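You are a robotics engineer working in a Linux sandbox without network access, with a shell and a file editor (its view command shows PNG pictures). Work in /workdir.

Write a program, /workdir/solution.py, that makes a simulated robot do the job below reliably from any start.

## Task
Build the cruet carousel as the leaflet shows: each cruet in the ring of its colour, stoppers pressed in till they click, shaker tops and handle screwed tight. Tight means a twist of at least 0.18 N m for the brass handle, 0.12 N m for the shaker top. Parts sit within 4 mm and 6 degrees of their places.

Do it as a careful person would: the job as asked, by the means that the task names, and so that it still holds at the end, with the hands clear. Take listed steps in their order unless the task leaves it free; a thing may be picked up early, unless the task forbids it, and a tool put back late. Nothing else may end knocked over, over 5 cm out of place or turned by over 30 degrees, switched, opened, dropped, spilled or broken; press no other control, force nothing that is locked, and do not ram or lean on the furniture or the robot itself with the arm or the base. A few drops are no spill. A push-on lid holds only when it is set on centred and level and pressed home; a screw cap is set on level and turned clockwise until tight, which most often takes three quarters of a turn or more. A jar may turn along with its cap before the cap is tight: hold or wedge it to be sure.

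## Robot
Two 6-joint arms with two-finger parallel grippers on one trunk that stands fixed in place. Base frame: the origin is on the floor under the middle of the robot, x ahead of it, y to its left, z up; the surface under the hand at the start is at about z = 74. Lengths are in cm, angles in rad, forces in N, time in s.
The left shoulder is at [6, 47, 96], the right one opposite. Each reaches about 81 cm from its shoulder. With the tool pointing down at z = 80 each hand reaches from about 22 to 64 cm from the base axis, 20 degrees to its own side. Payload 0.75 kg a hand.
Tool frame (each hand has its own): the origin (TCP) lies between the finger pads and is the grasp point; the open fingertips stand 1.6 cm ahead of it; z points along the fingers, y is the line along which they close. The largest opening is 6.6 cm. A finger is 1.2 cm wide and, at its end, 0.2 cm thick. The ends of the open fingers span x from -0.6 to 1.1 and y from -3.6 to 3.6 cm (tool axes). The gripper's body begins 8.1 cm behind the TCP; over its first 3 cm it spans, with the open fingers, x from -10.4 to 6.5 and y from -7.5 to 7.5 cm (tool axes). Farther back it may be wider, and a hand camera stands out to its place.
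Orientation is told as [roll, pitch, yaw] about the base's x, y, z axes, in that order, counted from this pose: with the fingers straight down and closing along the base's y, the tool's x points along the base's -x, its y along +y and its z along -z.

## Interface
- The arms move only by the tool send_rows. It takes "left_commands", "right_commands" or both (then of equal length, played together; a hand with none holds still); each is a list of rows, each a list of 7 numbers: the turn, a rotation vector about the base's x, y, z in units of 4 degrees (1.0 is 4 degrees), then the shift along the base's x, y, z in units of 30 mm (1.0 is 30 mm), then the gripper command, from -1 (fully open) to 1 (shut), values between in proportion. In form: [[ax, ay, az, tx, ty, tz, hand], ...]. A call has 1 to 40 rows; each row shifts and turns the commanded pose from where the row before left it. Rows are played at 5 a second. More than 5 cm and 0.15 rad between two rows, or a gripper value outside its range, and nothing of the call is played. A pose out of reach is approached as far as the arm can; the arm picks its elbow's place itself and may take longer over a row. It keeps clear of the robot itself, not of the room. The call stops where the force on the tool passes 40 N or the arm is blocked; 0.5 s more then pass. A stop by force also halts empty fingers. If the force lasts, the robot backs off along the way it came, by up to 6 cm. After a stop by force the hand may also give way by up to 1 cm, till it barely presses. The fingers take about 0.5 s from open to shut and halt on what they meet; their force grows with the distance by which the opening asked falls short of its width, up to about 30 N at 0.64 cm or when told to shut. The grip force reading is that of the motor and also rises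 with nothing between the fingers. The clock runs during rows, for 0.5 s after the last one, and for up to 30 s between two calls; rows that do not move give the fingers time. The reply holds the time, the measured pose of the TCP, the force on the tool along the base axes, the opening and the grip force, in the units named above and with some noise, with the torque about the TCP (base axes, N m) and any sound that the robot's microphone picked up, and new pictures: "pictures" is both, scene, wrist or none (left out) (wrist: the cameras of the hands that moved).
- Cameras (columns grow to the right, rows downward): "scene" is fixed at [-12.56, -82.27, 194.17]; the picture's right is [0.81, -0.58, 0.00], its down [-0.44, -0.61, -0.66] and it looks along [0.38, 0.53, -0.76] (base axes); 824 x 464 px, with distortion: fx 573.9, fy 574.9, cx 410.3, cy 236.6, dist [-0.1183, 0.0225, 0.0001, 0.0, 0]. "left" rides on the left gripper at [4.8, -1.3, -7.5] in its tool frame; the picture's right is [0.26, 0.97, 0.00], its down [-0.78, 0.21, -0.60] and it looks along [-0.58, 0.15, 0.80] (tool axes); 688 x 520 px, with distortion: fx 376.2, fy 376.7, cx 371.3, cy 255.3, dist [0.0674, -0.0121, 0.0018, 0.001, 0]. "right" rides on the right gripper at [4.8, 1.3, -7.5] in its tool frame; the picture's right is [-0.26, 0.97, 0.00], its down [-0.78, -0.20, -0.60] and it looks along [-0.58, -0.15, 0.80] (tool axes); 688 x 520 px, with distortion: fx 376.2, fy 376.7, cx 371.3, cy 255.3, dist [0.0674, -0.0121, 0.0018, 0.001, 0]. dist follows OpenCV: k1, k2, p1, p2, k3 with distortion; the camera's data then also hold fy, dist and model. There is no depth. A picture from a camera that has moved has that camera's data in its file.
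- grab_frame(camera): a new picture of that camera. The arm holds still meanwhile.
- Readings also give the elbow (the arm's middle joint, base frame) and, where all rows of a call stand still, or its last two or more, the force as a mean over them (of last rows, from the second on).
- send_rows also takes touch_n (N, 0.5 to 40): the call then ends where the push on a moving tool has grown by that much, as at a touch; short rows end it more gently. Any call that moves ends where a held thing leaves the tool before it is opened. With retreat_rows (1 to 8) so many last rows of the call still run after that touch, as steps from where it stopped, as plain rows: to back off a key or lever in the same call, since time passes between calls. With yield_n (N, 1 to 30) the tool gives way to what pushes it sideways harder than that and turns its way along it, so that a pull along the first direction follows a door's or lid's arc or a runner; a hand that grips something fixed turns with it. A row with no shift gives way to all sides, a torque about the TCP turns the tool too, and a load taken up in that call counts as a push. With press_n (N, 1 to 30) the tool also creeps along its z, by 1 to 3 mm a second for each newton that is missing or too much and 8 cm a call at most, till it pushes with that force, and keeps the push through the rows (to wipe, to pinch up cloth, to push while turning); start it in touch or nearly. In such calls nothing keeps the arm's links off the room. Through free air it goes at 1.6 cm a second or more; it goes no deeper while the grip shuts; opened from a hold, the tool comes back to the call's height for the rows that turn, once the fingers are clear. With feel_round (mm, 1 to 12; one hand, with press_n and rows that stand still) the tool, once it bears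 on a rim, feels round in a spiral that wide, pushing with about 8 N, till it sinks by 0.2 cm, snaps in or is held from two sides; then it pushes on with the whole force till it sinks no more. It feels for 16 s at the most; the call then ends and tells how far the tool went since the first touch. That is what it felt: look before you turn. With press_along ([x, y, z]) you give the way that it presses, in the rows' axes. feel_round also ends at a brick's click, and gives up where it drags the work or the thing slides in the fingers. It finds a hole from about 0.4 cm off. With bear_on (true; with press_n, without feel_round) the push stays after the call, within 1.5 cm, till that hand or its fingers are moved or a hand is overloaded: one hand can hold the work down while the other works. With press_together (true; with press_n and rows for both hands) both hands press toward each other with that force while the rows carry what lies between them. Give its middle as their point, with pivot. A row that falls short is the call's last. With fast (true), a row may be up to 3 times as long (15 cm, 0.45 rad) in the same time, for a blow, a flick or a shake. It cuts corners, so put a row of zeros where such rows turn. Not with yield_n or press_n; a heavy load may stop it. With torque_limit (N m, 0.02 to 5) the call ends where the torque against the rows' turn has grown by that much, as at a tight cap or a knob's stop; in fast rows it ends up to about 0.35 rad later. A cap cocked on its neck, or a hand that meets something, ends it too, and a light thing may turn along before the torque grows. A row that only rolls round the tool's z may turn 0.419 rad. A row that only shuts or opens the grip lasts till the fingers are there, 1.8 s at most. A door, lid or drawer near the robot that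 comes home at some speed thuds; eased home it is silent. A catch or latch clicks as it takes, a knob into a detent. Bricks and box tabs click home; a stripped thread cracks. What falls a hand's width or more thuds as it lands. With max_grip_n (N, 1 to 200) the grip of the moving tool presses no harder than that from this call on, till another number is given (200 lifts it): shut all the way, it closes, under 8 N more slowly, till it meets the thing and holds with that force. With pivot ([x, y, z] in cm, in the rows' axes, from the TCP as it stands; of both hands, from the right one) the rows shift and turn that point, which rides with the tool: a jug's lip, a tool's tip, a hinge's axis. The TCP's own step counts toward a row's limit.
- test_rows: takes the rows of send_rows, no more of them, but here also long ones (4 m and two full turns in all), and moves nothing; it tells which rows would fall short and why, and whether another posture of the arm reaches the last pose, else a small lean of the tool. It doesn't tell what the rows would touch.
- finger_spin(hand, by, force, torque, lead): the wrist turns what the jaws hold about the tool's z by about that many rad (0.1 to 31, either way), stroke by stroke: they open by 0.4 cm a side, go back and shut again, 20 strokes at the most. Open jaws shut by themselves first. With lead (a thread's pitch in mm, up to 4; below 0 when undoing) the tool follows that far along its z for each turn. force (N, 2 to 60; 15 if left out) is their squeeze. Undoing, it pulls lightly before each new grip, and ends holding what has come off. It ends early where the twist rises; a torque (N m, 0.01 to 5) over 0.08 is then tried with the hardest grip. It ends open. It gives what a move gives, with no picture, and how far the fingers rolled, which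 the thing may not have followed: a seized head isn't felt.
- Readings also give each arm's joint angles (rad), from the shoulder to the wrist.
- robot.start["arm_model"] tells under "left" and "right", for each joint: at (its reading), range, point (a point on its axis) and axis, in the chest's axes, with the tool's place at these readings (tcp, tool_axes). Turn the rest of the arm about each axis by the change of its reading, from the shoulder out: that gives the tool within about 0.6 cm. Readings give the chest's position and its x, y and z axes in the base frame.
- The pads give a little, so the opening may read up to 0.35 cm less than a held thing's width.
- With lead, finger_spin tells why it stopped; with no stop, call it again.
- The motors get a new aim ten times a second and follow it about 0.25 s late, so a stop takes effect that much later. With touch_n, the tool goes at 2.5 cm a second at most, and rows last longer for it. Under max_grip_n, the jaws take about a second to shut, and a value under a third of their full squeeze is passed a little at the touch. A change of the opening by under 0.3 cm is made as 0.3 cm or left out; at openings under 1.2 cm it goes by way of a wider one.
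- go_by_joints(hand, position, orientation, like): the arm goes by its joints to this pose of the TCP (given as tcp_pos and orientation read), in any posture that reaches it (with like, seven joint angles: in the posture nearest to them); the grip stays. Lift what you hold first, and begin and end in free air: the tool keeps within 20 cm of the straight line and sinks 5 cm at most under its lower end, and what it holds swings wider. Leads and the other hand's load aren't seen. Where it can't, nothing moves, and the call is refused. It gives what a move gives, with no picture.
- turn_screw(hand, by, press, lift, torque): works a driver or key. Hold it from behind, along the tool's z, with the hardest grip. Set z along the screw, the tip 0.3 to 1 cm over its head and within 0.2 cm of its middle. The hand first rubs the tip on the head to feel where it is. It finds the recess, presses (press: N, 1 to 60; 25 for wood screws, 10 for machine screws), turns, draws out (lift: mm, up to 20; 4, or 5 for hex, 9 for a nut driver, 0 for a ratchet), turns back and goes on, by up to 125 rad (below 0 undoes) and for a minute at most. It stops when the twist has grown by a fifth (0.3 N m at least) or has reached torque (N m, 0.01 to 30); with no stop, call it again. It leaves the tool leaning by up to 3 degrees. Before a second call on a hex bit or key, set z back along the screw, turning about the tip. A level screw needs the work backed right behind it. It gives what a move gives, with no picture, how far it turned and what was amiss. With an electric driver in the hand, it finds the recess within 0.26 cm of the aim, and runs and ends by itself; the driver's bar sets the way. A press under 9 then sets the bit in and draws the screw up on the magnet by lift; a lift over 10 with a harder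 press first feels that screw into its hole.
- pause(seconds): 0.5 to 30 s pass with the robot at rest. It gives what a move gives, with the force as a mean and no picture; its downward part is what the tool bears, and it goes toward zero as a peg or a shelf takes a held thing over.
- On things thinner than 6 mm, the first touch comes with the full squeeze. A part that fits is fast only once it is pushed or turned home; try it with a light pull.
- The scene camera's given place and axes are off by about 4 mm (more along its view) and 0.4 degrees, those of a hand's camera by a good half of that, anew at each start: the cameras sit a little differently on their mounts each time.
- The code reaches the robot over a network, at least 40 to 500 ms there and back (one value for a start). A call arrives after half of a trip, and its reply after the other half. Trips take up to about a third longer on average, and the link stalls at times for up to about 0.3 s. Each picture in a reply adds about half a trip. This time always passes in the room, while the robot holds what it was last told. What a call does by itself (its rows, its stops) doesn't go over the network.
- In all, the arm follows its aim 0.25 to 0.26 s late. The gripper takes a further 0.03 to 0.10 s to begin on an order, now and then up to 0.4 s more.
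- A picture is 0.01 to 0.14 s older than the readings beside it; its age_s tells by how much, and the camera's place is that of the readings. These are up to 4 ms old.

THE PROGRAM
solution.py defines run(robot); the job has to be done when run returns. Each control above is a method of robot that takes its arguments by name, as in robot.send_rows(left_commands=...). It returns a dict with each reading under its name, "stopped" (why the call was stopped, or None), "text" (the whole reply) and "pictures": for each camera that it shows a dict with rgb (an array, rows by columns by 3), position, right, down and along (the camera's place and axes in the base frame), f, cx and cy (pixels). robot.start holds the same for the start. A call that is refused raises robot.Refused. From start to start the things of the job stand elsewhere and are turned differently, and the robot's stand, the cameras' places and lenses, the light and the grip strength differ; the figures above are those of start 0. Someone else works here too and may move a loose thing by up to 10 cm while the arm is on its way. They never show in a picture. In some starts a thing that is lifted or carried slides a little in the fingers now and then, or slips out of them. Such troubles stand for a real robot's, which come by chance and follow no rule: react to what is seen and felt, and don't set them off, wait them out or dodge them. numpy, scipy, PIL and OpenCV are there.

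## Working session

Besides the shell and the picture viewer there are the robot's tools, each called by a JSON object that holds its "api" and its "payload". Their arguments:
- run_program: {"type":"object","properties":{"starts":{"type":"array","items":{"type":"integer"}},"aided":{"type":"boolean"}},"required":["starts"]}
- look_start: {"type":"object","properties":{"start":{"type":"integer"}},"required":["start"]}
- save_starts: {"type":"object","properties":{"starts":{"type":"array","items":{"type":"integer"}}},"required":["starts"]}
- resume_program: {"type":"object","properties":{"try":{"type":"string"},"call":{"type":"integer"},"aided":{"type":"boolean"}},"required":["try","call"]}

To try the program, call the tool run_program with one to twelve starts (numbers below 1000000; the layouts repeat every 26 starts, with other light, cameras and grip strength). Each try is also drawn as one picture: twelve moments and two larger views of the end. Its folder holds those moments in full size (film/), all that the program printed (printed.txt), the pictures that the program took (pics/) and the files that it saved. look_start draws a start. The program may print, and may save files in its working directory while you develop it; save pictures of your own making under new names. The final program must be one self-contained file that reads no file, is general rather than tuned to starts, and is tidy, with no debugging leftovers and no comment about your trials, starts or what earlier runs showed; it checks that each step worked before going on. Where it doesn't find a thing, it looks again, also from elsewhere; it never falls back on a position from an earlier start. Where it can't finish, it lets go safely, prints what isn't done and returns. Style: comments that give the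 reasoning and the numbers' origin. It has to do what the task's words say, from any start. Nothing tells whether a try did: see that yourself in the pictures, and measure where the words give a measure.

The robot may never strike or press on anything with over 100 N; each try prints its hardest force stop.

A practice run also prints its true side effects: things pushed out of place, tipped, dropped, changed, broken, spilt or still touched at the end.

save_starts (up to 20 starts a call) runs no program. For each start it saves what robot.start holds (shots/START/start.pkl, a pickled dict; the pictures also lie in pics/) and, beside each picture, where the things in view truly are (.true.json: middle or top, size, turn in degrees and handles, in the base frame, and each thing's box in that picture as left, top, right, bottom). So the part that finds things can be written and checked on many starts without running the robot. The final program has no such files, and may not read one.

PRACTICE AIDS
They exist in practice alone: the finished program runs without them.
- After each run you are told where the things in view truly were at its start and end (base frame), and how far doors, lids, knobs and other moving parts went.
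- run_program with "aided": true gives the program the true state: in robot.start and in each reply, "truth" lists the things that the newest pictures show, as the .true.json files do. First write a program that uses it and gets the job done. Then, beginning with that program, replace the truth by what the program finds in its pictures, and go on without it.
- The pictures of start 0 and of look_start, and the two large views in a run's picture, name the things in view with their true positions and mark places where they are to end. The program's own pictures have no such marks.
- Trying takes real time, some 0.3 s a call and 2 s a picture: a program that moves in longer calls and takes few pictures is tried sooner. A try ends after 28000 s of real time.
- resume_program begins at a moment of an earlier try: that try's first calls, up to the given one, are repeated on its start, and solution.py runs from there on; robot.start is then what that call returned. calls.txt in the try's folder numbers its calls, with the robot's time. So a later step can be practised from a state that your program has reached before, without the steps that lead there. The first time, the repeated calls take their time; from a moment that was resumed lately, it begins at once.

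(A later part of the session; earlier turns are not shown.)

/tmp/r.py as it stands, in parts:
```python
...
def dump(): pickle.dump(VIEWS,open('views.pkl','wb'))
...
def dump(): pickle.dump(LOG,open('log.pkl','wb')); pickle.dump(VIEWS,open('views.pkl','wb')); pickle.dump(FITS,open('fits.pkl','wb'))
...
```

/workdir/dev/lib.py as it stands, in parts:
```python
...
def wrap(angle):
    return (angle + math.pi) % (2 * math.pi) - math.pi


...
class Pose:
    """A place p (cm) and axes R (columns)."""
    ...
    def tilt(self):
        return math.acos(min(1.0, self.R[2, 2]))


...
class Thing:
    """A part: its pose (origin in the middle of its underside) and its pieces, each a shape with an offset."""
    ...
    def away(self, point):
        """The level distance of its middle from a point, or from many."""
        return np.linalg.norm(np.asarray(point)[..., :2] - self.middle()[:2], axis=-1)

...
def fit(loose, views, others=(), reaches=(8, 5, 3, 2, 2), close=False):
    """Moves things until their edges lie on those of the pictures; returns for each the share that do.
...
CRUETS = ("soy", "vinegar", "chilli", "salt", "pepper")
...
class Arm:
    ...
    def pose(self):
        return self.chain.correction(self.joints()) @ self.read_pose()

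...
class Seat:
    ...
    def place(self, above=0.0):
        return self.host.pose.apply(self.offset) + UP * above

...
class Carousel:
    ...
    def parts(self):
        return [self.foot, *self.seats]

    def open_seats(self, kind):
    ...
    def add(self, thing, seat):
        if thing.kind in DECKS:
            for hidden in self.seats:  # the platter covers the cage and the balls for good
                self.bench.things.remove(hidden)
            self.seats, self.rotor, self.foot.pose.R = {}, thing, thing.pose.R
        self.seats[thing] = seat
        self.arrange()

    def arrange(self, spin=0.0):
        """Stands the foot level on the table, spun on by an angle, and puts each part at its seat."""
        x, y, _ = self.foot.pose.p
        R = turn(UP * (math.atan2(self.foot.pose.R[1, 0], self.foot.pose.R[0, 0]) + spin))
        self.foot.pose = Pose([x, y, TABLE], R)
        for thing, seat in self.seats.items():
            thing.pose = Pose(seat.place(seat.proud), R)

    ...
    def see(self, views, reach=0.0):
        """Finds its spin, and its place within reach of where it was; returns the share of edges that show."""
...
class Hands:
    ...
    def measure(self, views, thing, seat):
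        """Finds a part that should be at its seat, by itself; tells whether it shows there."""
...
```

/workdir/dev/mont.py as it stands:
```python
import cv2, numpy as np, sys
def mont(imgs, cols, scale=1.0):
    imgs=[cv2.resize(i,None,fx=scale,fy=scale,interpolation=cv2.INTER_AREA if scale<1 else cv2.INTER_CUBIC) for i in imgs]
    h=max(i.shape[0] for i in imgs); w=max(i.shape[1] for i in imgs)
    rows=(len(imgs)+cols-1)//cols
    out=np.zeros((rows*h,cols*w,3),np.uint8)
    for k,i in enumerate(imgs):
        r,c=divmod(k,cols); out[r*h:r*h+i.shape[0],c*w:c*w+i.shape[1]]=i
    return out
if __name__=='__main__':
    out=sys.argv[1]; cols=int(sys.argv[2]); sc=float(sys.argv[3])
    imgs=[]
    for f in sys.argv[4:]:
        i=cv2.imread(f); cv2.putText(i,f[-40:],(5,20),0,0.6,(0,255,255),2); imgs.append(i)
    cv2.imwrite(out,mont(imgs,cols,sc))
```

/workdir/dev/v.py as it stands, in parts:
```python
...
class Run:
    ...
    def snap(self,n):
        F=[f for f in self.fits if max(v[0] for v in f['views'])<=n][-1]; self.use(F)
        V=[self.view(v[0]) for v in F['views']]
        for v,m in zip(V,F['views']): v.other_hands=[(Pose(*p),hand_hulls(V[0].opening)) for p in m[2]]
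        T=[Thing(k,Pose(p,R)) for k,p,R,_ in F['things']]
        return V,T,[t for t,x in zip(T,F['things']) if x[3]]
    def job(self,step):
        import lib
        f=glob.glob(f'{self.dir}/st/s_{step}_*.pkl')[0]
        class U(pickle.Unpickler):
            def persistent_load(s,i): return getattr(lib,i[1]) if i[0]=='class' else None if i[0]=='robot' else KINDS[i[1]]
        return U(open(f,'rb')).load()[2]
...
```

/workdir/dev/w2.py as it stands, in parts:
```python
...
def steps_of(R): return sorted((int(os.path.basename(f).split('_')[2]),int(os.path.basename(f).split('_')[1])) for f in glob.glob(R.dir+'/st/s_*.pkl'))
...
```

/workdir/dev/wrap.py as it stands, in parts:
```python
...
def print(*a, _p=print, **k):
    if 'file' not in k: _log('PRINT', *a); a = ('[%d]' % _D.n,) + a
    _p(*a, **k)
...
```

```bash
cd /workdir; cat src/z_run.py dev/wrap.py dev/dev.sh dev/build.sh dev/v.py dev/tr.py dev/u5.py dev/u1.py
```

```text
class Job(Turner):
    """The leaflet's steps, each checked, and tried again after putting right what went wrong."""

    def __init__(self, robot):
        bench = Bench(Link(robot))
        super().__init__(bench, Scout(bench), None)
        self.snaps = 0

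    def loose(self, kind):
        return [thing for thing in self.bench.things if thing.kind == kind and thing not in self.carousel.seats]

    def place_foot(self):
        """Draws the foot to where both arms can work on it, clear of the trays and of what lies about."""
        bench = self.bench
        foot, = [thing for thing in bench.things if thing.kind == "foot"]
        self.carousel = Carousel(bench, foot)
        # The table ends 3.6 cm before the trays, and the arms' plate needs some distance.
        front = max(32.0, min(tray.border(1.0)[0][:, 0].min() for tray in bench.trays) + 5.5)
        places = np.array([(x, y, TABLE) for x in np.arange(front, 64.0, 0.5) for y in np.arange(-20.0, 20.0, 0.5)])
        ways = foot.pose.p + np.linspace(0.3, 1.0, 4)[:, None, None] * (places - foot.pose.p)
        room = np.min([tray.outside(ways).min(axis=0) - foot.radius - 0.3 for tray in bench.trays]
                      + [thing.away(ways).min(axis=0) - thing.radius - foot.radius - 1.0 for thing in bench.things if thing is not foot], axis=0)

        def cost(points):
            left, right = (arm.distance(points) for arm in bench.arms)
            # The right arm has most to do; and whichever is nearer should reach the handle without a lean.
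            return np.maximum(left, right + 1.0) + 0.3 * np.maximum(np.minimum(left, right), 54.0)

        costs = cost(places) + 0.1 * foot.away(places) + 5.0 * np.maximum(1.5 - room, 0.0)
        if costs.min() < cost(foot.pose.p) - 2.0:
            self.drag(places[costs.argmin()])

    def best_plan(self, thing, seat):
        return self.bench.plan(thing, upright_frames(seat.place(max(seat.lowest, 0.0))), seat.catches[0] + 2.5)

    def fit_one(self, *kinds):
        """Mounts whichever part of these kinds is easiest just now."""
        carousel, options = self.carousel, []
        for kind in kinds:
            for thing, seat in itertools.product(self.loose(kind), carousel.open_seats(kind)):
                if seat.holds(thing):  # it has fallen into place
                    return carousel.add(thing, seat)
            for thing in sorted(self.loose(kind), key=lambda t: (not t.upright(), t.away(carousel.foot.pose.p)))[:1]:
                for _ in range(2):
                    if not thing.upright():
                        self.stand_up(thing)
                options += [(self.best_plan(thing, seat), thing, seat) for seat in carousel.open_seats(kind)]
        plan, thing, seat = max(options, key=lambda option: option[0].merit)
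        if carousel.foot.away(seat.place()) > 1.0:
            # Spin the rotor first where that makes the work a good deal easier.
            arm = plan.arm or min(self.bench.arms, key=lambda a: a.distance(thing.middle()))
            angle = carousel.spin_to_face(seat.place(), arm)
            carousel.arrange(angle)
            gain = self.best_plan(thing, seat).merit - max(plan.merit, -10.0)
            carousel.arrange(-angle)
            if gain > 0.35:
                self.bring_round(seat, arm)
                plan = self.best_plan(thing, seat)
        if not plan.sound():
            raise Trouble("there is no clear grip for the %s" % thing.kind)
        self.mount(thing, seat, plan)

    def fasten(self):
        """Screws down or presses in the part that was mounted last."""
        thing, seat = list(self.carousel.seats.items())[-1]
        if thing.kind == "stopper":
            self.press(thing)
            self.snaps = self.bench.link.snaps
            return
        if thing.kind == "top" and self.screw_stroke(thing).merit < 2.0:
            self.bring_round(seat, min(self.bench.arms, key=lambda a: a.distance(self.carousel.foot.pose.p)))
        self.screw(thing)

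    def read_rings(self):
        views = self.scout.views_around(self.carousel.foot.pose.p, [(0, 0), (0, 0)], 26.0)
        self.see_carousel(views)
        self.carousel.read_rings(views)

    def inspect(self):
        """A last look at each part, from two sides."""
        views = self.scout.views_around(self.carousel.foot.pose.p, [(0, 0), (0, 0), (0, 0)], 30.0)
        self.see_carousel(views)
        astray = [thing.kind for thing, seat in self.carousel.seats.items()
                  if not (self.measure(views, thing, seat) and seat.holds(thing))]
        if astray:
            raise Trouble("not seen in place: " + ", ".join(astray))

    def steps(self):
        fit_one, fasten = self.fit_one, self.fasten
        return ([("find the parts", self.scout.take_stock), ("place the foot", self.place_foot), ("cage", fit_one, "cage")]
                + [("ball", fit_one, "ball")] * 6
                + [(kind, fit_one, kind) for kind in ("platter", "collar", "handle")]
                + [("screw the handle tight", fasten), ("read the rings' colours", self.read_rings)]
                + [("cruet", fit_one, *CRUETS)] * 5 + [("chilli lid", fit_one, "lid")]
                + [("stopper", fit_one, "stopper"), ("press the stopper in", fasten)] * 2
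                + [("shaker top", fit_one, "top"), ("screw the top tight", fasten)] * 2
                + [("final check", self.inspect)])

    def free_hands(self):
        """After trouble: sets down what a hand holds, or notes what it has lost, and lifts both clear."""
        for arm in self.bench.arms:
            if arm.held and arm.has_lost():
                arm.held.pose = arm.held_pose()
                self.scout.miss(arm.held)
                arm.held = None
            if arm.held:
                self.put_back(arm)
            else:
                self.let_go(arm)

    def attempt(self, action, *arguments):
        """Does one step, with up to four more tries after trouble."""
        for tries_left in range(4, -1, -1):
            try:
                if tries_left < 4:
                    self.free_hands()
                self.scout.find_missing()
                return action(*arguments)
            except Trouble as trouble:
                if not tries_left:
                    raise
                print("Trying again, since %s." % trouble)

    def clear_hands(self):
        for action in (self.free_hands, *[lambda arm=arm: self.bench.park(arm) for arm in self.bench.arms]):
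            try:
                action()
            except Trouble as trouble:
                print("While clearing the hands: %s." % trouble)


def run(robot):
    job = Job(robot)
    steps = job.steps()
    try:
        while steps:
            job.attempt(*steps[0][1:])
            del steps[0]
        print("The carousel is built.")
    except Trouble as trouble:
        print("Stopped, since %s. Not done: %s." % (trouble, "; ".join(step[0] for step in steps)))
    finally:
        job.clear_hands()


# ---------------------------------------------------------------- development wrapper
import pickle as _pk, time as _tm, os as _os, glob as _gl, sys as _sy, traceback as _tb, resource as _rs
np.set_printoptions(precision=2, suppress=True, linewidth=220)
class _D: n = 0; link = None; depth = 0; pending = None; f = None; job = None; last = ''
def _log(*a):
    if _D.f is None: _D.f = open('log.txt', 'w')
    print('%4d %6.1f %s' % (_D.n, _D.link.reply['t'] if _D.link else 0, ' ' * _D.depth) + ' '.join(str(x) for x in a), file=_D.f, flush=True)
def _sh(x):
    if isinstance(x, Arm): return x.side[0].upper()
    if isinstance(x, Thing): return '%s%s' % (x.kind, x.pose.p) + ('' if x.pose.tilt() < .03 else '/%.0fdeg' % math.degrees(x.pose.tilt()))
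    if isinstance(x, Pose): return '%s/%.2f' % (x.p, math.acos(np.clip(-x.R[2, 2], -1, 1)))
    if isinstance(x, Seat): return 'seat%s' % x.place()
    if isinstance(x, Plan): return 'plan(%.2f %s %s)' % (x.merit, x.arm and x.arm.side[0], x.grip and '%.2f' % math.acos(np.clip(-x.grip.R[2, 2], -1, 1)))
    if isinstance(x, Stroke): return 'stroke(%.2f %s %s %.2f %s)' % (x.merit, x.arm and x.arm.side[0], x.thing and x.thing.kind, x.angle, x.start and _sh(x.start))
    if isinstance(x, (float, np.floating)): return '%.2f' % x
    if isinstance(x, np.ndarray): return str(x) if x.ndim == 1 else '.'
    if isinstance(x, (list, tuple)): return '[%s]' % ' '.join(map(_sh, x)) if len(x) < 4 else '[%d]' % len(x)
    if isinstance(x, (View, Chart)): return 'v'
    return str(x)
def _trace(cls, names, after=None):
    for name in names.split():
        if not hasattr(cls, name): continue
        def make(fn, name):
            def wrapped(self, *a, **k):
                _log('>' + name, *map(_sh, ((self,) if isinstance(self, Arm) else ()) + a)); _D.depth += 1; c = _tm.process_time()
                try: r = fn(self, *a, **k)
                finally: _D.depth -= 1
                c = _tm.process_time() - c
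                if r is not None or c > 5: _log('<' + name, _sh(r), 'cpu %.0f' % c if c > 2 else '')
                return r
            return wrapped
        setattr(cls, name, make(getattr(cls, name), name))
def _after(cls, names, fn):
    for name in names.split():
        def make(old, name):
            def wrapped(self, *a, **k):
                r = old(self, *a, **k); s = fn(self, r, *a, **k)
                if s: _log('.' + name, s)
                return r
            return wrapped
        if hasattr(cls, name): setattr(cls, name, make(getattr(cls, name), name))
def _miss(arm, goal):
    pt = arm.hold.p if arm.held else np.zeros(3)
    return '%s miss %s F %s' % (_sh(arm), np.round(10 * (arm.pose().apply(pt) - goal.apply(pt)), 1), np.array(arm.reading('wrist_force')))
_after(Arm, 'approach push', lambda s, r, g, *a, **k: _miss(s, g) + ' z %.2f' % g.p[2])
_after(Arm, 'bear', lambda s, r, p, f, **k: _miss(s, p[-1]) + ' n %d f %.0f w %.2f tw %.3f' % (len(p), np.linalg.norm(f), s.opening, np.dot(s.reading('ft_torque'), s.read_pose().R[:, 2]) / s.read_pose().R[2, 2]))
_after(Arm, 'shut', lambda s, r, *a: 'w %.2f grip %.1f' % (s.opening, s.reading('finger_force')))
_after(Hands, 'look', lambda s, r, arm, *a: 'hold %s tilt %.1f w %.2f' % (arm.hold.p, math.degrees(arm.held_pose().tilt()), arm.opening))
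_after(Hands, 'measure', lambda s, r, v, t, seat: '%s %s off %s tilt %.1f' % (t.kind, r, np.round(10 * (t.pose.p - seat.place()), 1), math.degrees(t.pose.tilt())))
_after(Scout, 'take_stock', lambda s, r: ' '.join(_sh(t) for t in s.bench.things) + ' missing %s' % s.missing)
_after(Bench, 'watch', lambda s, r, *a: s.observer and _sh(s.observer) + _sh(s.observer.pose()) or 'none')
_after(Carousel, 'read_rings', lambda s, r, *a: str(s.rings))
_trace(Scout, 'take_stock spot miss')
_trace(Bench, 'park')
_trace(Hands, 'pick let_go insert mount put_down put_back stand_up')
_trace(Turner, 'take_hold drag spin_stroke bring_round screw_stroke screw press')
_trace(Job, 'place_foot fit_one free_hands inspect')
_look0, _fit0, _call0 = Arm.look, fit, Link.call
def _look(self):
    v = _look0(self); v.n, v.side = _D.n, self.side
    with open('views.pkl', 'ab') as f:
        _pk.dump(dict(n=v.n, side=v.side, q=v.q, tool=(v.read_tool.p, v.read_tool.R), opening=v.opening, read=(v.read.p, v.read.R), focal=v.focal, centre=v.centre, dist=v.dist), f)
    return v
Arm.look = _look
def fit(loose, views, others=(), *a, **k):
    before = [g[0].pose.p.copy() for g, _ in loose]
    r = _fit0(loose, views, others, *a, **k)
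    if len(views) <= 4:
        _log('  fit', ' '.join('%s %.2f' % (t.kind[:4], x) for t, x in r.items()), *[np.round(10 * (g[0].pose.p - b), 1) for (g, _), b in zip(loose, before)])
        _D.pending = dict(views=[(v.n, v.side, [(p.p, p.R) for p, _ in v.other_hands]) for v in views], arms={x.side: (x.chain.errors.copy(), x.chain.white) for x in _D.job.bench.arms},
                          things=[(t.kind, t.pose.p.copy(), t.pose.R.copy(), t in r) for t in dict.fromkeys([*r, *others])])
    return r
def _call(self, name, **k):
    _D.link = self
    if _D.pending:
        with open('fits.pkl', 'ab') as f: _pk.dump(_D.pending, f)
        _D.pending = None
    _D.n += 1
    r = _call0(self, name, **k)
    odd = [l for l in r['text'].splitlines() if l.startswith('heard')] + ([r['stopped']] if r['stopped'] else [])
    if odd: _log('!!', *odd)
    with open('calls.pkl', 'ab') as f: _pk.dump((_D.n, name, k, {a: b for a, b in r.items() if a != 'pictures'}), f)
    return r
Link.call = _call
def print(*a, _p=print, **k):
    if 'file' not in k: _log('PRINT', *a); a = ('[%d]' % _D.n,) + a
    _p(*a, **k)
class _P(_pk.Pickler):
    def persistent_id(self, o):
        if isinstance(o, type) and globals().get(o.__name__) is o: return ('class', o.__name__)
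        if o is _D.link.robot: return ('robot', 0)
        for k, v in KINDS.items():
            if o is v: return ('kind', k)
class _U(_pk.Unpickler):
    def persistent_load(self, i):
        return globals()[i[1]] if i[0] == 'class' else _D.robot if i[0] == 'robot' else KINDS[i[1]]
def run(robot):
    _D.robot = robot
    first = 0
    if robot.start['t'] > 0:
        key = np.r_[robot.start['left_tcp_pos'], robot.start['right_tcp_pos'], robot.start['t'] / 10]
        def far(f): return np.linalg.norm(np.array(_os.path.basename(f)[:-4].split('_')[3:], float) - key)
        f = min(sorted(_gl.glob('/workdir/runs/*/st/s_*.pkl'), reverse=True), key=far)
        first, _D.n, job = _U(open(f, 'rb')).load(); job.bench.link.reply.update(robot.start)
        print('resumed', f[14:34], 'gap %.2f' % far(f))
    else:
        job = Job(robot)
    _D.job, _D.link = job, job.bench.link
    _os.makedirs('st', exist_ok=True)
    steps = job.steps()
    stop = int(open('/workdir/dev/stop').read()) if _os.path.exists('/workdir/dev/stop') else 99
    k = first
    try:
        for k in range(first, min(len(steps), stop)):
            R = _D.link.reply; R.pop('pictures', None)
            key = np.r_[R['left_tcp_pos'], R['right_tcp_pos'], R['t'] / 10]
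            with open('st/s_%d_%d_%s.pkl' % (k, _D.n, '_'.join('%.2f' % x for x in key)), 'wb') as f: _P(f).dump((k, _D.n, job))
            _log('== STEP', k, steps[k][0], 'cpu %.0f' % _tm.process_time(), 'MB', _rs.getrusage(0).ru_maxrss // 1024)
            job.attempt(*steps[k][1:])
        print('done to step', k)
    except Trouble as trouble:
        print('Stopped at', k, steps[k][0], ':', trouble)
    except Exception:
        _log(_tb.format_exc()); print('CRASH at', k, _tb.format_exc()[-500:])
    finally:
        job.clear_hands()
        _log('== END cpu %.0f' % _tm.process_time(), 'MB', _rs.getrusage(0).ru_maxrss // 1024)
#!/bin/bash
# dev.sh [stopstep]: builds solution.py with the development wrapper
cd /workdir; cat src/[a-z]_*.py > dev/lib.py; cat dev/lib.py dev/wrap.py > solution.py; echo ${1:-99} > dev/stop; python -m py_compile solution.py && python -m pyflakes dev/lib.py 2>/dev/null
#!/bin/bash
cd /workdir; cat src/[a-y]_*.py > dev/lib.py; cat dev/lib.py ${1:-src/z_run.py} > solution.py
from tools import *
def allp(f):
    out=[]
    with open(f,'rb') as h:
        while True:
            try: out.append(pickle.load(h))
            except EOFError: return out
class Run:
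    def __init__(self,name):
        self.dir=glob.glob(f'/workdir/runs/{name}')[0]; self.s=int(self.dir.split('start')[1])
        self.meta={d['n']:d for d in allp(self.dir+'/views.pkl')}; self.fits=allp(self.dir+'/fits.pkl') if os.path.exists(self.dir+'/fits.pkl') else []
        self.st=start_of(self.s%26); self.C={h:Chain(self.st,h) for h in('left','right')}
        if self.fits: self.use(self.fits[0])
    def calls(self): return {c[0]:c for c in allp(self.dir+'/calls.pkl')}
    def use(self,F):
        for h,c in self.C.items(): c.errors,c.white=F['arms'][h]
    def view(self,n):
        d=self.meta[n]; R=d['read'][1]; f=sorted(glob.glob(self.dir+'/pics/*.png'),key=lambda x:int(os.path.basename(x).split('_')[0]))[-len(self.meta):][list(self.meta).index(n)]
        assert d['side'] in f; rgb=cv2.imread(f)[:,:,::-1]
        pic=dict(rgb=rgb,position=d['read'][0],right=R[:,0],down=R[:,1],along=R[:,2],f=d['focal'][0],fy=d['focal'][1],cx=d['centre'][0],cy=d['centre'][1],dist=d['dist'])
        v=View(pic,self.C[d['side']],d['q'],Pose(*d['tool']),d['opening']); v.h=d['side']; v.n=n; return v
    def snap(self,n):
        F=[f for f in self.fits if max(v[0] for v in f['views'])<=n][-1]; self.use(F)
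        V=[self.view(v[0]) for v in F['views']]
        for v,m in zip(V,F['views']): v.other_hands=[(Pose(*p),hand_hulls(V[0].opening)) for p in m[2]]
        T=[Thing(k,Pose(p,R)) for k,p,R,_ in F['things']]
        return V,T,[t for t,x in zip(T,F['things']) if x[3]]
    def job(self,step):
        import lib
        f=glob.glob(f'{self.dir}/st/s_{step}_*.pkl')[0]
        class U(pickle.Unpickler):
            def persistent_load(s,i): return getattr(lib,i[1]) if i[0]=='class' else None if i[0]=='robot' else KINDS[i[1]]
        return U(open(f,'rb')).load()[2]
if __name__=='__main__':
    ims=[]; half=float(sys.argv[1])
    for a in sys.argv[2:]:
        name,ns=a.split(':'); R=Run(name.replace('.','_start'))
        for n in map(int,ns.split(',')):
            V,T,L=R.snap(n)
            for v in V[:2]:
                for things in ((),T):
                    im=zoom(v,L[0].middle(),half,320,things) if half else (overlay(v,T) if things else None)
                    if im is not None: cv2.putText(im,f'{name}:{v.n}{v.h[0]}',(3,12),0,.45,(0,255,255),1); ims.append(im)
    cv2.imwrite('/workdir/v/a.png',mont(ims,4 if half else 2))
from v import *
R=Run(sys.argv[1].replace('.','_start')); C=R.calls(); a,b=int(sys.argv[2]),int(sys.argv[3]); last=None
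for n in range(a,b+1):
    if n in C and C[n][1]=='grab_frame' and C[n][3].get('truth'):
        T=C[n][3]['truth']; T=T['things'] if isinstance(T,dict) else T
        o=' '.join('%s%s/%s'%(t['name'].split()[-1][:4] if 'shaker' not in t['name'].split()[-1] else t['name'][:4],t['centre'],[v for k,v in t.items() if 'turn' in k or 'yaw' in k][0]) for t in T if any(k in t['name'] for k in sys.argv[4:]) and t['centre'][2]>float(os.environ.get('Z',0)))
        if o and o!=last: print(n,o)
        last=o or last
from u1 import *
for s in SS:
    B=load(s); J=Job.__new__(Job); Turner.__init__(J,B,Scout(B),None)
    out=[]
    def drag(place):
        foot=J.carousel.foot; p=B.plan(foot,upright_frames(place),6.0)
        out.append('drag %s->%s %.2f %s'%(foot.pose.p[:2],place[:2],p.merit,p.arm and p.arm.side[0])); foot.pose.p=place.copy()
    J.drag=drag; t0=time.process_time()
    J.place_foot(); C=J.carousel
    if not out: out.append('foot %s'%C.foot.pose.p[:2])
    def mount(thing,seat,plan):
        out.append('%s %.1f%s%.2f'%(thing.kind[:3],plan.merit,plan.arm.side[0],math.acos(np.clip(-plan.grip.R[2,2],-1,1)))); C.add(thing,seat)
    def br(seat,arm):
        for _ in range(5):
            a=C.spin_to_face(seat.place(),arm); st=J.spin_stroke(a) if abs(a)>.35 else Stroke()
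            if abs(st.angle)<.25: return
            out.append('(spin %.1f/%.1f %s %s)'%(st.angle,a,st.arm.side[0],st.thing.kind[:3])); C.arrange(st.angle)
    def su(thing):
        spots=J.free_spots(thing); p=B.plan(thing,[f for sp in spots for f in upright_frames(sp)],3.0)
        out.append('(stand %s %.1f)'%(thing.kind,p.merit)); thing.pose=Pose(spots[0])
    J.mount=mount; J.bring_round=br; J.stand_up=su
    def screw(t): st=J.screw_stroke(t); out.append('[screw %.1f %.1f %s]'%(st.merit,st.angle,st.arm and st.arm.side[0]))
    J.screw=screw; J.press=lambda t:None
    def rr(): C.rings=list(CRUETS)
    J.read_rings=rr; J.inspect=lambda:None
    for st in J.steps()[2:]:
        try: st[1](*st[2:])
        except (Trouble,ValueError,IndexError) as e: out.append('!!%s: %s'%(st[0],e))
    print(s,'%.0fs'%(time.process_time()-t0),' '.join(out),flush=True)
from tools import *
import lib
class Fake:
    class Refused(Exception): pass
    def __init__(self,s): self.start=start_of(s%26)
def bench_of(s):
    B=Bench(Link(Fake(s))); return B
def stock(s):
    B=bench_of(s); C={a.side:a.chain for a in B.arms}; V=kept_views(f'009_start{s}',s,C)[1]
    f=f'/workdir/runs/009_start{s}/tracks.pkl'; lib.feature_tracks=lambda v: pickle.load(open(f,'rb'))
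    S=Scout(B); S.survey=lambda:V; S.views_around=lambda *a:[]; S.take_stock(); return B,S,V
def save(B,s):
    pickle.dump(dict(arms={a.side:(a.chain.errors,a.chain.white) for a in B.arms},things=[(t.kind,t.pose.p,t.pose.R) for t in B.things],fix=B.fixtures,
      trays=[(t.pose.p,t.pose.R) for t in B.trays]),open(f'/workdir/runs/009_start{s}/stock.pkl','wb'))
def load(s):
    B=bench_of(s); D=pickle.load(open(f'/workdir/runs/009_start{s}/stock.pkl','rb'))
    for a in B.arms: a.chain.errors,a.chain.white=D['arms'][a.side]
    B.things=[Thing(k,Pose(p,R)) for k,p,R in D['things']]; B.fixtures=D['fix']; B.trays=[Plate(Pose(*t),(16.7,15.5),1.5) for t in D['trays']]
    return B
if __name__=='__main__':
  for s in map(int,sys.argv[1:]):
    t0=time.process_time(); B,S,V=stock(s); T=truth_of(s); dt=time.process_time()-t0; save(B,s)
    out=[]
    for t in B.things:
        sh=fit([([t],(1e-3,)*6)],V,B.things,(2,))[t]; g=colour_gap(t.colours(V,B.things),t.kind) if t.kind in COLOURS else 0
        e=min(np.hypot(*(np.array(q)-t.middle()[:2])) for q in T[t.kind]) if t.kind in T else 0
        out.append('%s%s %.0f/%.0f%s'%(t.kind[:3],'' if t.upright() else '(L)',100*sh,100*g,' e%.1f'%e if e>1.1 else ''))
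    print(s,'%.0fs'%dt,len(B.things),len(B.fixtures),' '.join(out),flush=True)
```

```bash
cd /workdir/runs; for s in 0 1 3 9 19 24; do echo == $s; grep -E "PRINT|== END|!!" 025_start$s/log.txt | cut -c1-170 | awk '{k=$0; sub(/^ *[0-9]+ +[0-9.]+ +/,"",k); if (k==last) c++; else {if (c) print "   x" c; c=0; print}; last=k}' | head -40; done
```

```text
== 0
 327  622.0  !! stopped in row 3 (right hand): the torque grew by the amount asked; the commanded pose is now the measured one
 353  698.5  !! stopped in row 4 (right hand): the torque grew by the amount asked; the commanded pose is now the measured one
 369  739.8  !! stopped in row 5 (right hand): the torque grew by the amount asked; the commanded pose is now the measured one
 385  780.5  !! stopped in row 4 (right hand): the torque grew by the amount asked; the commanded pose is now the measured one
 391  795.0  !! stopped in row 25 (right hand): the torque grew by the amount asked; the commanded pose is now the measured one
 412  829.9    !! stopped in row 5 (right hand): the held thing left the tool; the commanded pose is now the measured one
 413  831.0 PRINT Trying again, since the pepper slipped out of the hand.
 551 1044.4 PRINT Trying again, since the lid is not in its seat.
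 600 1140.3 PRINT Trying again, since a lid can't be found.
   x2
 744 1492.7 PRINT Stopped at 19 chilli lid : a lid can't be found
 751 1525.6 == END cpu 188 MB 290
== 1
 170  342.6 PRINT Trying again, since the ball is not in its seat.
 305  585.8  !! stopped in row 12 (left hand): the torque grew by the amount asked; the commanded pose is now the measured one
 331  663.7  !! stopped in row 5 (left hand): the torque grew by the amount asked; the commanded pose is now the measured one
 347  707.0  !! stopped in row 3 (left hand): the torque grew by the amount asked; the commanded pose is now the measured one
   x1
 379  792.9  !! stopped in row 5 (left hand): the torque grew by the amount asked; the commanded pose is now the measured one
 395  835.3  !! stopped in row 4 (left hand): the torque grew by the amount asked; the commanded pose is now the measured one
 411  878.0  !! stopped in row 3 (left hand): the torque grew by the amount asked; the commanded pose is now the measured one
 524 1080.5 PRINT Trying again, since the vinegar is not where it was.
 612 1226.8  !! heard: snap
   x1
 674 1346.4  !! stopped in row 9 (left hand): the torque grew by the amount asked; the commanded pose is now the measured one
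 685 1369.8 PRINT Trying again, since the top has come off its thread.
 701 1404.7  !! stopped in row 3 (left hand): the torque grew by the amount asked; the commanded pose is now the measured one
 717 1448.1  !! stopped in row 4 (left hand): the torque grew by the amount asked; the commanded pose is now the measured one
 733 1495.1  !! stopped in row 9 (left hand): the torque grew by the amount asked; the commanded pose is now the measured one
 744 1523.3 PRINT Trying again, since the top has come off its thread.
 760 1560.7  !! stopped in row 9 (left hand): the torque grew by the amount asked; the commanded pose is now the measured one
 766 1580.4  !! stopped in row 30 (left hand): the torque grew by the amount asked; the commanded pose is now the measured one
 781 1615.4  !! stopped in row 4 (left hand): the torque grew by the amount asked; the commanded pose is now the measured one
 797 1659.9  !! stopped in row 9 (left hand): the torque grew by the amount asked; the commanded pose is now the measured one
 803 1679.6  !! stopped in row 30 (left hand): the torque grew by the amount asked; the commanded pose is now the measured one
 818 1717.2  !! stopped in row 8 (left hand): the torque grew by the amount asked; the commanded pose is now the measured one
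 824 1738.3  !! stopped in row 33 (left hand): the torque grew by the amount asked; the commanded pose is now the measured one
 844 1796.7 PRINT Trying again, since the top has come off its thread.
 860 1834.7  !! stopped in row 5 (left hand): the torque grew by the amount asked; the commanded pose is now the measured one
 876 1880.9  !! stopped in row 6 (left hand): the torque grew by the amount asked; the commanded pose is now the measured one
 892 1930.7  !! stopped in row 15 (left hand): the torque grew by the amount asked; the commanded pose is now the measured one
 908 1980.5  !! stopped in row 14 (left hand): the torque grew by the amount asked; the commanded pose is now the measured one
 914 1997.8  !! stopped in row 22 (left hand): the torque grew by the amount asked; the commanded pose is now the measured one
1196 2524.3 PRINT Trying again, since the top does not screw down.
1210 2554.4  !! stopped in row 13 (left hand): the torque grew by the amount asked; the commanded pose is now the measured one
   x1
1232 2617.3  !! stopped in row 25 (left hand): the torque grew by the amount asked; the commanded pose is now the measured one
1247 2655.3  !! stopped in row 6 (left hand): the torque grew by the amount asked; the commanded pose is now the measured one
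1263 2703.0  !! stopped in row 13 (left hand): the torque grew by the amount asked; the commanded pose is now the measured one
1269 2718.3  !! stopped in row 22 (left hand): the torque grew by the amount asked; the commanded pose is now the measured one
1284 2758.7  !! stopped in row 9 (left hand): the torque grew by the amount asked; the commanded pose is now the measured one
1290 2769.8  !! stopped in row 4 (left hand): the torque grew by the amount asked; the commanded pose is now the measured one
1296 2787.3  !! stopped in row 24 (left hand): the torque grew by the amount asked; the commanded pose is now the measured one
== 3
 286  499.1  !! stopped in row 7 (left hand): the torque grew by the amount asked; the commanded pose is now the measured one
 312  574.1  !! stopped in row 3 (left hand): the torque grew by the amount asked; the commanded pose is now the measured one
 328  618.9  !! stopped in row 4 (left hand): the torque grew by the amount asked; the commanded pose is now the measured one
 344  659.3  !! stopped in row 3 (left hand): the torque grew by the amount asked; the commanded pose is now the measured one
 360  701.2  !! stopped in row 8 (left hand): the torque grew by the amount asked; the commanded pose is now the measured one
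 367  721.9  !! stopped in row 9 (left hand): the held thing left the tool; the commanded pose is now the measured one
 379  747.9  !! stopped in row 3 (left hand): the torque grew by the amount asked; the commanded pose is now the measured one
 449  870.2 PRINT Trying again, since the chilli is not where it was.
 596 1113.0 PRINT Trying again, since the stopper is not in its seat.
 644 1210.0 PRINT Trying again, since a stopper can't be found.
   x2
 785 1567.7 PRINT Stopped at 20 stopper : a stopper can't be found
 792 1607.3 == END cpu 320 MB 330
== 9
  72  159.5 PRINT Trying again, since the fingers missed the cage.
  80  169.3 PRINT Trying again, since the cage is not where it was.
 245  466.2 PRINT Trying again, since the carousel is not where it was.
 296  551.8 PRINT Trying again, since the ball does not go in.
 320  590.4 PRINT Trying again, since the carousel is not where it was.
   x1
 427  760.7 PRINT Trying again, since the platter is not in its seat.
 476  863.4 PRINT Trying again, since a platter can't be found.
   x2
 620 1152.3 PRINT Stopped at 9 platter : a platter can't be found
 627 1165.6 == END cpu 63 MB 309
== 19
 298  556.3 PRINT Trying again, since the handle has come off its thread.
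   x2
 372  722.1  !! stopped in row 21 (left hand): the torque grew by the amount asked; the commanded pose is now the measured one
 382  736.2 PRINT Trying again, since the handle has come off its thread.
 408  792.2 PRINT Stopped at 12 screw the handle tight : the handle has come off its thread
 416  810.2 == END cpu 45 MB 328
== 24
  60  115.1   !! stopped in row 6 (left hand): the arm was blocked; the commanded pose is now the measured one
 304  507.6  !! stopped in row 4 (left hand): the torque grew by the amount asked; the commanded pose is now the measured one
 320  548.4  !! stopped in row 7 (left hand): the torque grew by the amount asked; the commanded pose is now the measured one
 336  587.1  !! stopped in row 5 (left hand): the torque grew by the amount asked; the commanded pose is now the measured one
 362  664.2  !! stopped in row 3 (left hand): the torque grew by the amount asked; the commanded pose is now the measured one
 378  703.6  !! stopped in row 7 (left hand): the torque grew by the amount asked; the commanded pose is now the measured one
   x1
 483  881.9    !! stopped in row 6 (right hand): the held thing left the tool; the commanded pose is now the measured one
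 484  882.8 PRINT Trying again, since the chilli slipped out of the hand.
 531  961.0 PRINT Trying again, since the chilli does not lie in the hand as it should.
   x3
 555  983.2 PRINT Stopped at 18 cruet : the chilli does not lie in the hand as it should
 561  987.8 PRINT While clearing the hands: the chilli does not lie in the hand as it should.
 563  994.5 == END cpu 68 MB 291
```

```bash
cd /workdir/runs; grep -E "== STEP" 025_start0/log.txt | cut -c1-100; cat /workdir/dev/w2.py; cat /workdir/dev/tools.py
```

```text
   0    0.0 == STEP 0 find the parts cpu 0 MB 101
  52   92.4 == STEP 1 place the foot cpu 34 MB 290
  66  135.8 == STEP 2 cage cpu 35 MB 290
  88  172.1 == STEP 3 ball cpu 35 MB 290
 109  208.6 == STEP 4 ball cpu 38 MB 290
 129  239.0 == STEP 5 ball cpu 40 MB 290
 149  271.4 == STEP 6 ball cpu 41 MB 290
 183  337.2 == STEP 7 ball cpu 44 MB 290
 203  369.6 == STEP 8 ball cpu 45 MB 290
 237  435.5 == STEP 9 platter cpu 46 MB 290
 260  474.7 == STEP 10 collar cpu 48 MB 290
 280  508.9 == STEP 11 handle cpu 49 MB 290
 299  536.7 == STEP 12 screw the handle tight cpu 49 MB 290
 398  803.1 == STEP 13 read the rings' colours cpu 53 MB 290
 403  811.7 == STEP 14 cruet cpu 53 MB 290
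 446  876.2 == STEP 15 cruet cpu 56 MB 290
 468  908.9 == STEP 16 cruet cpu 58 MB 290
 489  941.4 == STEP 17 cruet cpu 59 MB 290
 510  976.6 == STEP 18 cruet cpu 60 MB 290
 531 1012.8 == STEP 19 chilli lid cpu 62 MB 290
# replays Carousel.see on the recorded looks of each step, and tests presence of every kind at every seat
from v import *
import bisect
def steps_of(R): return sorted((int(os.path.basename(f).split('_')[2]),int(os.path.basename(f).split('_')[1])) for f in glob.glob(R.dir+'/st/s_*.pkl'))
if __name__=='__main__':
  for name in sys.argv[1:]:
    R=Run(name.replace('.','_start')); S=steps_of(R); out=[]; t0=time.process_time(); cnt=0
    for F in R.fits:
        n=max(v[0] for v in F['views']); k=S[bisect.bisect_left([a for a,b in S],n)-1][1]
        if len(F['views'])!=2 or k<3: continue
        V,T,L=R.snap(n); J=R.job(k); C=J.carousel
        held=[t for t in L[:1] if t.kind!='foot']; J.bench.things=[t for t in T if t.away(C.foot.pose.p)>10]+C.parts()+[t for t in held if not any(p.kind==t.kind and p.away(t.pose.p)<1 for p in C.parts())]
        rot=[t for t in T if t.kind==C.rotor.kind][0]; sp=wrap(math.atan2(rot.pose.R[1,0],rot.pose.R[0,0])-math.atan2(C.foot.pose.R[1,0],C.foot.pose.R[0,0]))
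        C.arrange(sp+np.random.default_rng(n).normal()*.1); P=[v.pose.p for v in V]; p0=C.foot.pose.p
        sh=C.see(V); cnt+=1
        d=wrap(math.atan2(C.foot.pose.R[1,0],C.foot.pose.R[0,0])-math.atan2(rot.pose.R[1,0],rot.pose.R[0,0]))
        out.append('%d:%.0f'%(n,100*sh)+(' d%.0f'%math.degrees(d) if abs(d)>.02 else '')+(' o%.0f'%(10*np.linalg.norm(V[1].pose.p-P[1])) if np.linalg.norm(V[1].pose.p-P[1])>.3 else ''))
    print(name,'%.1fs each'%((time.process_time()-t0)/cnt),', '.join(out),flush=True)
import sys,pickle,time; sys.path.insert(0,'/workdir/dev')
from lib import *
from mont import mont
np.set_printoptions(precision=2,suppress=True,linewidth=200)
def rd_pose(r,h): return Pose(r[h+'_tcp_pos'],Rotation.from_euler('xyz',r[h+'_orientation']).as_matrix()@TOOL_DOWN)
def start_of(s): return pickle.load(open(f'/workdir/shots/{s}/start.pkl','rb'))
def old_views(run,chains,tags=None):
    V=[]
    for tag,r in pickle.load(open(f'/workdir/runs/{run}/log.pkl','rb')):
        if tags and tag not in tags: continue
        for h,p in r['pictures'].items():
            v=View(p,chains[h],np.array(r[h+'_joint angles'])[Chain.JOINTS],rd_pose(r,h),r[h+'_grip_width']); v.h=h; v.tag=tag; v.truth=r.get('truth'); V.append(v)
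    return V
def bright(rgb,g=0.7): return np.ascontiguousarray((255*(rgb[:,:,::-1]/255.)**g).astype(np.uint8))
def kept_views(run,s,chains=None):
    st=start_of(s); C=chains or {h:Chain(st,h) for h in('left','right')}; V=[]
    for d in pickle.load(open(f'/workdir/runs/{run}/views.pkl','rb')):
        if chains is None: C[d['side']].errors=np.r_[d['errors'],np.zeros(5)][:17]
        R=d['read'][1]
        pic=dict(rgb=d['rgb'],position=d['read'][0],right=R[:,0],down=R[:,1],along=R[:,2],f=d['focal'][0],fy=d['focal'][1],cx=d['centre'][0],cy=d['centre'][1],dist=d['dist'])
        v=View(pic,C[d['side']],d['q'],Pose(*d['tool']),d['opening']); v.h=d['side']; v.tag=d['tag']; V.append(v)
    return C,V
def upright(im): return np.ascontiguousarray(im[::-1,::-1])
import json,glob,os
NAMES={'carousel foot':'foot','ball cage':'cage','steel ball':'ball','bamboo platter':'platter','brass collar':'collar','soy bottle':'soy','vinegar bottle':'vinegar','chilli pot':'chilli','chilli pot lid':'lid','salt shaker':'salt','pepper shaker':'pepper','brass handle':'handle'}
def truth_of(s):
    T={}
    for f in glob.glob(f'/workdir/shots/{s%26}/pics/*.true.json'):
        for t in json.load(open(f))['things']: T.setdefault(NAMES.get(t['name'],t['name']),set()).add(tuple(t['centre'][:2]))
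    return T
def survey(s,run='009'):
    C,V=kept_views(f'{run}_start{s}',s); f=f'/workdir/runs/{run}_start{s}/tracks.pkl'
    for c in C.values(): c.errors[:]=0
    for v in V: v.update()
    if not os.path.exists(f): pickle.dump(feature_tracks(V),open(f,'wb'))
    tr=pickle.load(open(f,'rb')); sh=calibrate(V,list(C.values()),tr)
    return C,V,tr,sh
SS=[0,1,3,4,9,10,18,19,20,24]
def stage3(s,run='009'):
    st=start_of(s%26); C={h:Chain(st,h) for h in('left','right')}
    E,KK=pickle.load(open(f'/workdir/runs/{run}_start{s}/stage3.pkl','rb'))
    for h in C: C[h].errors,C[h].white=E[h]
    return C,kept_views(f'{run}_start{s}',s%26,C)[1],[Thing(k,Pose(p,R)) for k,p,R in KK]
def overlay(v,things,g=.7):
    im=bright(v.rgb,g)
    for t in things:
        for q in v.project(t.outline(v,things,4.)[0]): cv2.circle(im,(int(round(q[0])),int(round(q[1]))),0,(255,0,255),-1)
    return upright(im)
def mosaic(V,low,high,z,cell=.1):
    ch=Chart(V,low,high,cell); tot=np.zeros((len(ch.xs),len(ch.ys),3),np.float32); cnt=np.zeros(tot.shape[:2],np.float32); cov=cnt.copy()
    for v in V:
        d=ch.from_above(v,z)
        if d:
            p,c,w=d; P=ch.points(z)[p]; r=v.pose.p-P; cov[p]+=w; w=w*(r[...,2]/np.linalg.norm(r,axis=-1))**30
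            tot[p]+=c/v.chain.white*220*w[...,None]; cnt[p]+=w
    im=np.clip(tot/np.maximum(cnt,1e-20)[...,None],0,255).astype(np.uint8)
    return upright(bright(im,.8)),cov[::-1,::-1]
def zoom(v,c,half,out=300,things=(),g=.7):
    uv=v.project(np.array(c)[None])[0]; s=half*v.focal[0]/v.pose.local(c)[2]
    k=out/(2*s); M=np.array([[-k,0,out/2+k*uv[0]],[0,-k,out/2+k*uv[1]]])
    im=cv2.warpAffine(bright(v.rgb,g),M,(out,out),flags=cv2.INTER_CUBIC)
    for t in things:
        for q in v.project(t.outline(v,things,3.0)[0])@M[:,:2].T+M[:,2]: cv2.circle(im,(int(round(q[0])),int(round(q[1]))),1,(255,0,255),-1)
    return im
```

```bash
cd /workdir; dev/dev.sh; cd dev; cat > w3.py <<'EOF'
# presence shares of parts at seats, present vs absent
from v import *
from w2 import steps_of
import bisect,collections,lib
def looks(R):
    S=steps_of(R); seen=set()
    for F in R.fits:
        n=max(v[0] for v in F['views']); k=S[bisect.bisect_left([a for a,b in S],n)-1][1]
        if len(F['views'])!=2 or k<3 or n in seen: continue
        seen.add(n)
        V,T,L=R.snap(n); J=R.job(k); C=J.carousel
        held=[t for t in L[:1] if t.kind!='foot']; held=[t for t in held if not any(p.kind==t.kind and p.away(t.pose.p)<1 for p in C.parts())]
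        J.bench.things=[t for t in T if t.away(C.foot.pose.p)>10]+C.parts()+held
        rot=[t for t in T if t.kind==C.rotor.kind][0]; sp=wrap(math.atan2(rot.pose.R[1,0],rot.pose.R[0,0])-math.atan2(C.foot.pose.R[1,0],C.foot.pose.R[0,0]))
        C.arrange(sp)
        yield n,k,J,C,V,held
if __name__=='__main__':
  D=collections.defaultdict(list)
  for name in sys.argv[1:]:
    R=Run(name.replace('.','_start'))
    for n,k,J,C,V,held in looks(R):
        if k in(9,) or (k>=24 and n>800): continue
        if C.see(V)<.25: continue
        for t,seat in list(C.seats.items()):
            if t is C.rotor: continue
            if t.kind in('collar','handle',*CRUETS) and n%3: continue
            ok=J.measure(V,t,seat); sh=fit([([t],(1e-3,)*6)],V,J.bench.things,(2,))[t]
            D[t.kind,1].append((sh,name,n,np.round(10*(t.pose.p-seat.place(seat.proud)),1),round(math.degrees(t.pose.tilt()),1))); C.arrange()
        for kind in (('ball',) if C.rotor.kind=='cage' else ('lid','stopper','top',*(CRUETS if C.rings and n%3==0 else ()))):
            for seat in C.open_seats(kind):
                if any(np.linalg.norm((h.pose.p-seat.place())[:2])<2 for h in held): continue
                if any(p.kind==kind and p.away(seat.place())<1.5 for p in C.seats): continue
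                t=Thing(kind,Pose(seat.place())); J.measure(V,t,seat); sh=fit([([t],(1e-3,)*6)],V,J.bench.things,(2,))[t]
                D[kind,0].append((sh,name,n,np.round(10*(t.pose.p-seat.place(seat.proud)),1),round(math.degrees(t.pose.tilt()),1)))
  pickle.dump(dict(D),open('w3.pkl','wb'))
  for key in sorted(D):
    a=sorted(D[key],key=lambda x:x[0]); s=np.array([x[0] for x in a])
    print(key,len(a),np.percentile(s,[0,5,25,50,75,95,100]),' '.join('%s:%d'%x[1:3] for x in (a[:3] if key[1] else a[-3:])))
EOF
time python w3.py 025.0 025.1 025.3 025.24 025.19
```

```text
('ball', 0) 168 [-0.58 -0.47 -0.2  -0.07  0.03  0.36  0.78] 025.19:203 025.24:224 025.0:237
('ball', 1) 184 [0.   0.   0.58 0.67 0.73 0.78 0.89] 025.0:141 025.0:175 025.0:183
('chilli', 0) 11 [0.12 0.13 0.15 0.16 0.17 0.19 0.2 ] 025.0:510 025.24:459 025.0:468
('chilli', 1) 15 [0.44 0.46 0.52 0.58 0.61 0.67 0.71] 025.1:570 025.0:543 025.1:522
('collar', 1) 50 [0.3  0.34 0.45 0.53 0.59 0.62 0.66] 025.1:477 025.0:501 025.1:498
('handle', 1) 44 [0.29 0.41 0.5  0.53 0.56 0.6  0.61] 025.19:408 025.0:501 025.1:477
('lid', 0) 15 [0.18 0.19 0.25 0.32 0.33 0.39 0.41] 025.3:539 025.3:518 025.1:501
('lid', 1) 19 [0.37 0.37 0.56 0.62 0.64 0.66 0.67] 025.3:596 025.3:586 025.1:634
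('pepper', 1) 28 [0.   0.   0.37 0.45 0.53 0.59 0.66] 025.0:501 025.0:510 025.0:522
('salt', 0) 4 [0.11 0.12 0.13 0.14 0.14 0.15 0.15] 025.0:438 025.1:465 025.24:411
('salt', 1) 22 [0.37 0.39 0.46 0.53 0.57 0.61 0.62] 025.0:489 025.0:501 025.24:531
('soy', 0) 4 [0.18 0.18 0.19 0.21 0.22 0.23 0.23] 025.3:432 025.0:468 025.24:411
('soy', 1) 21 [0.   0.36 0.45 0.49 0.54 0.55 0.58] 025.1:477 025.0:522 025.0:531
('stopper', 0) 46 [0.   0.09 0.21 0.27 0.34 0.53 0.6 ] 025.1:570 025.1:579 025.3:509
('stopper', 1) 27 [0.56 0.57 0.64 0.65 0.69 0.72 0.73] 025.1:756 025.1:685 025.1:776
('top', 0) 111 [0.   0.   0.2  0.23 0.28 0.33 0.49] 025.3:476 025.24:518 025.3:566
('top', 1) 9 [0.16 0.29 0.49 0.51 0.56 0.65 0.67] 025.1:744 025.1:776 025.1:792
('vinegar', 0) 13 [0.   0.   0.12 0.12 0.15 0.2  0.22] 025.1:522 025.1:477 025.0:468
('vinegar', 1) 13 [0.47 0.48 0.54 0.55 0.58 0.61 0.62] 025.1:756 025.1:744 025.0:531
real	1m58.418s
user	1m57.542s
sys	0m1.356s
```

```bash
cd /workdir/dev; python v.py 0 025.1:570,634,685 025.0:551; python - <<'EOF'
import cv2
im=cv2.imread('/workdir/v/a.png'); print(im.shape)
EOF
```

```text
(2080, 1376, 3)
```

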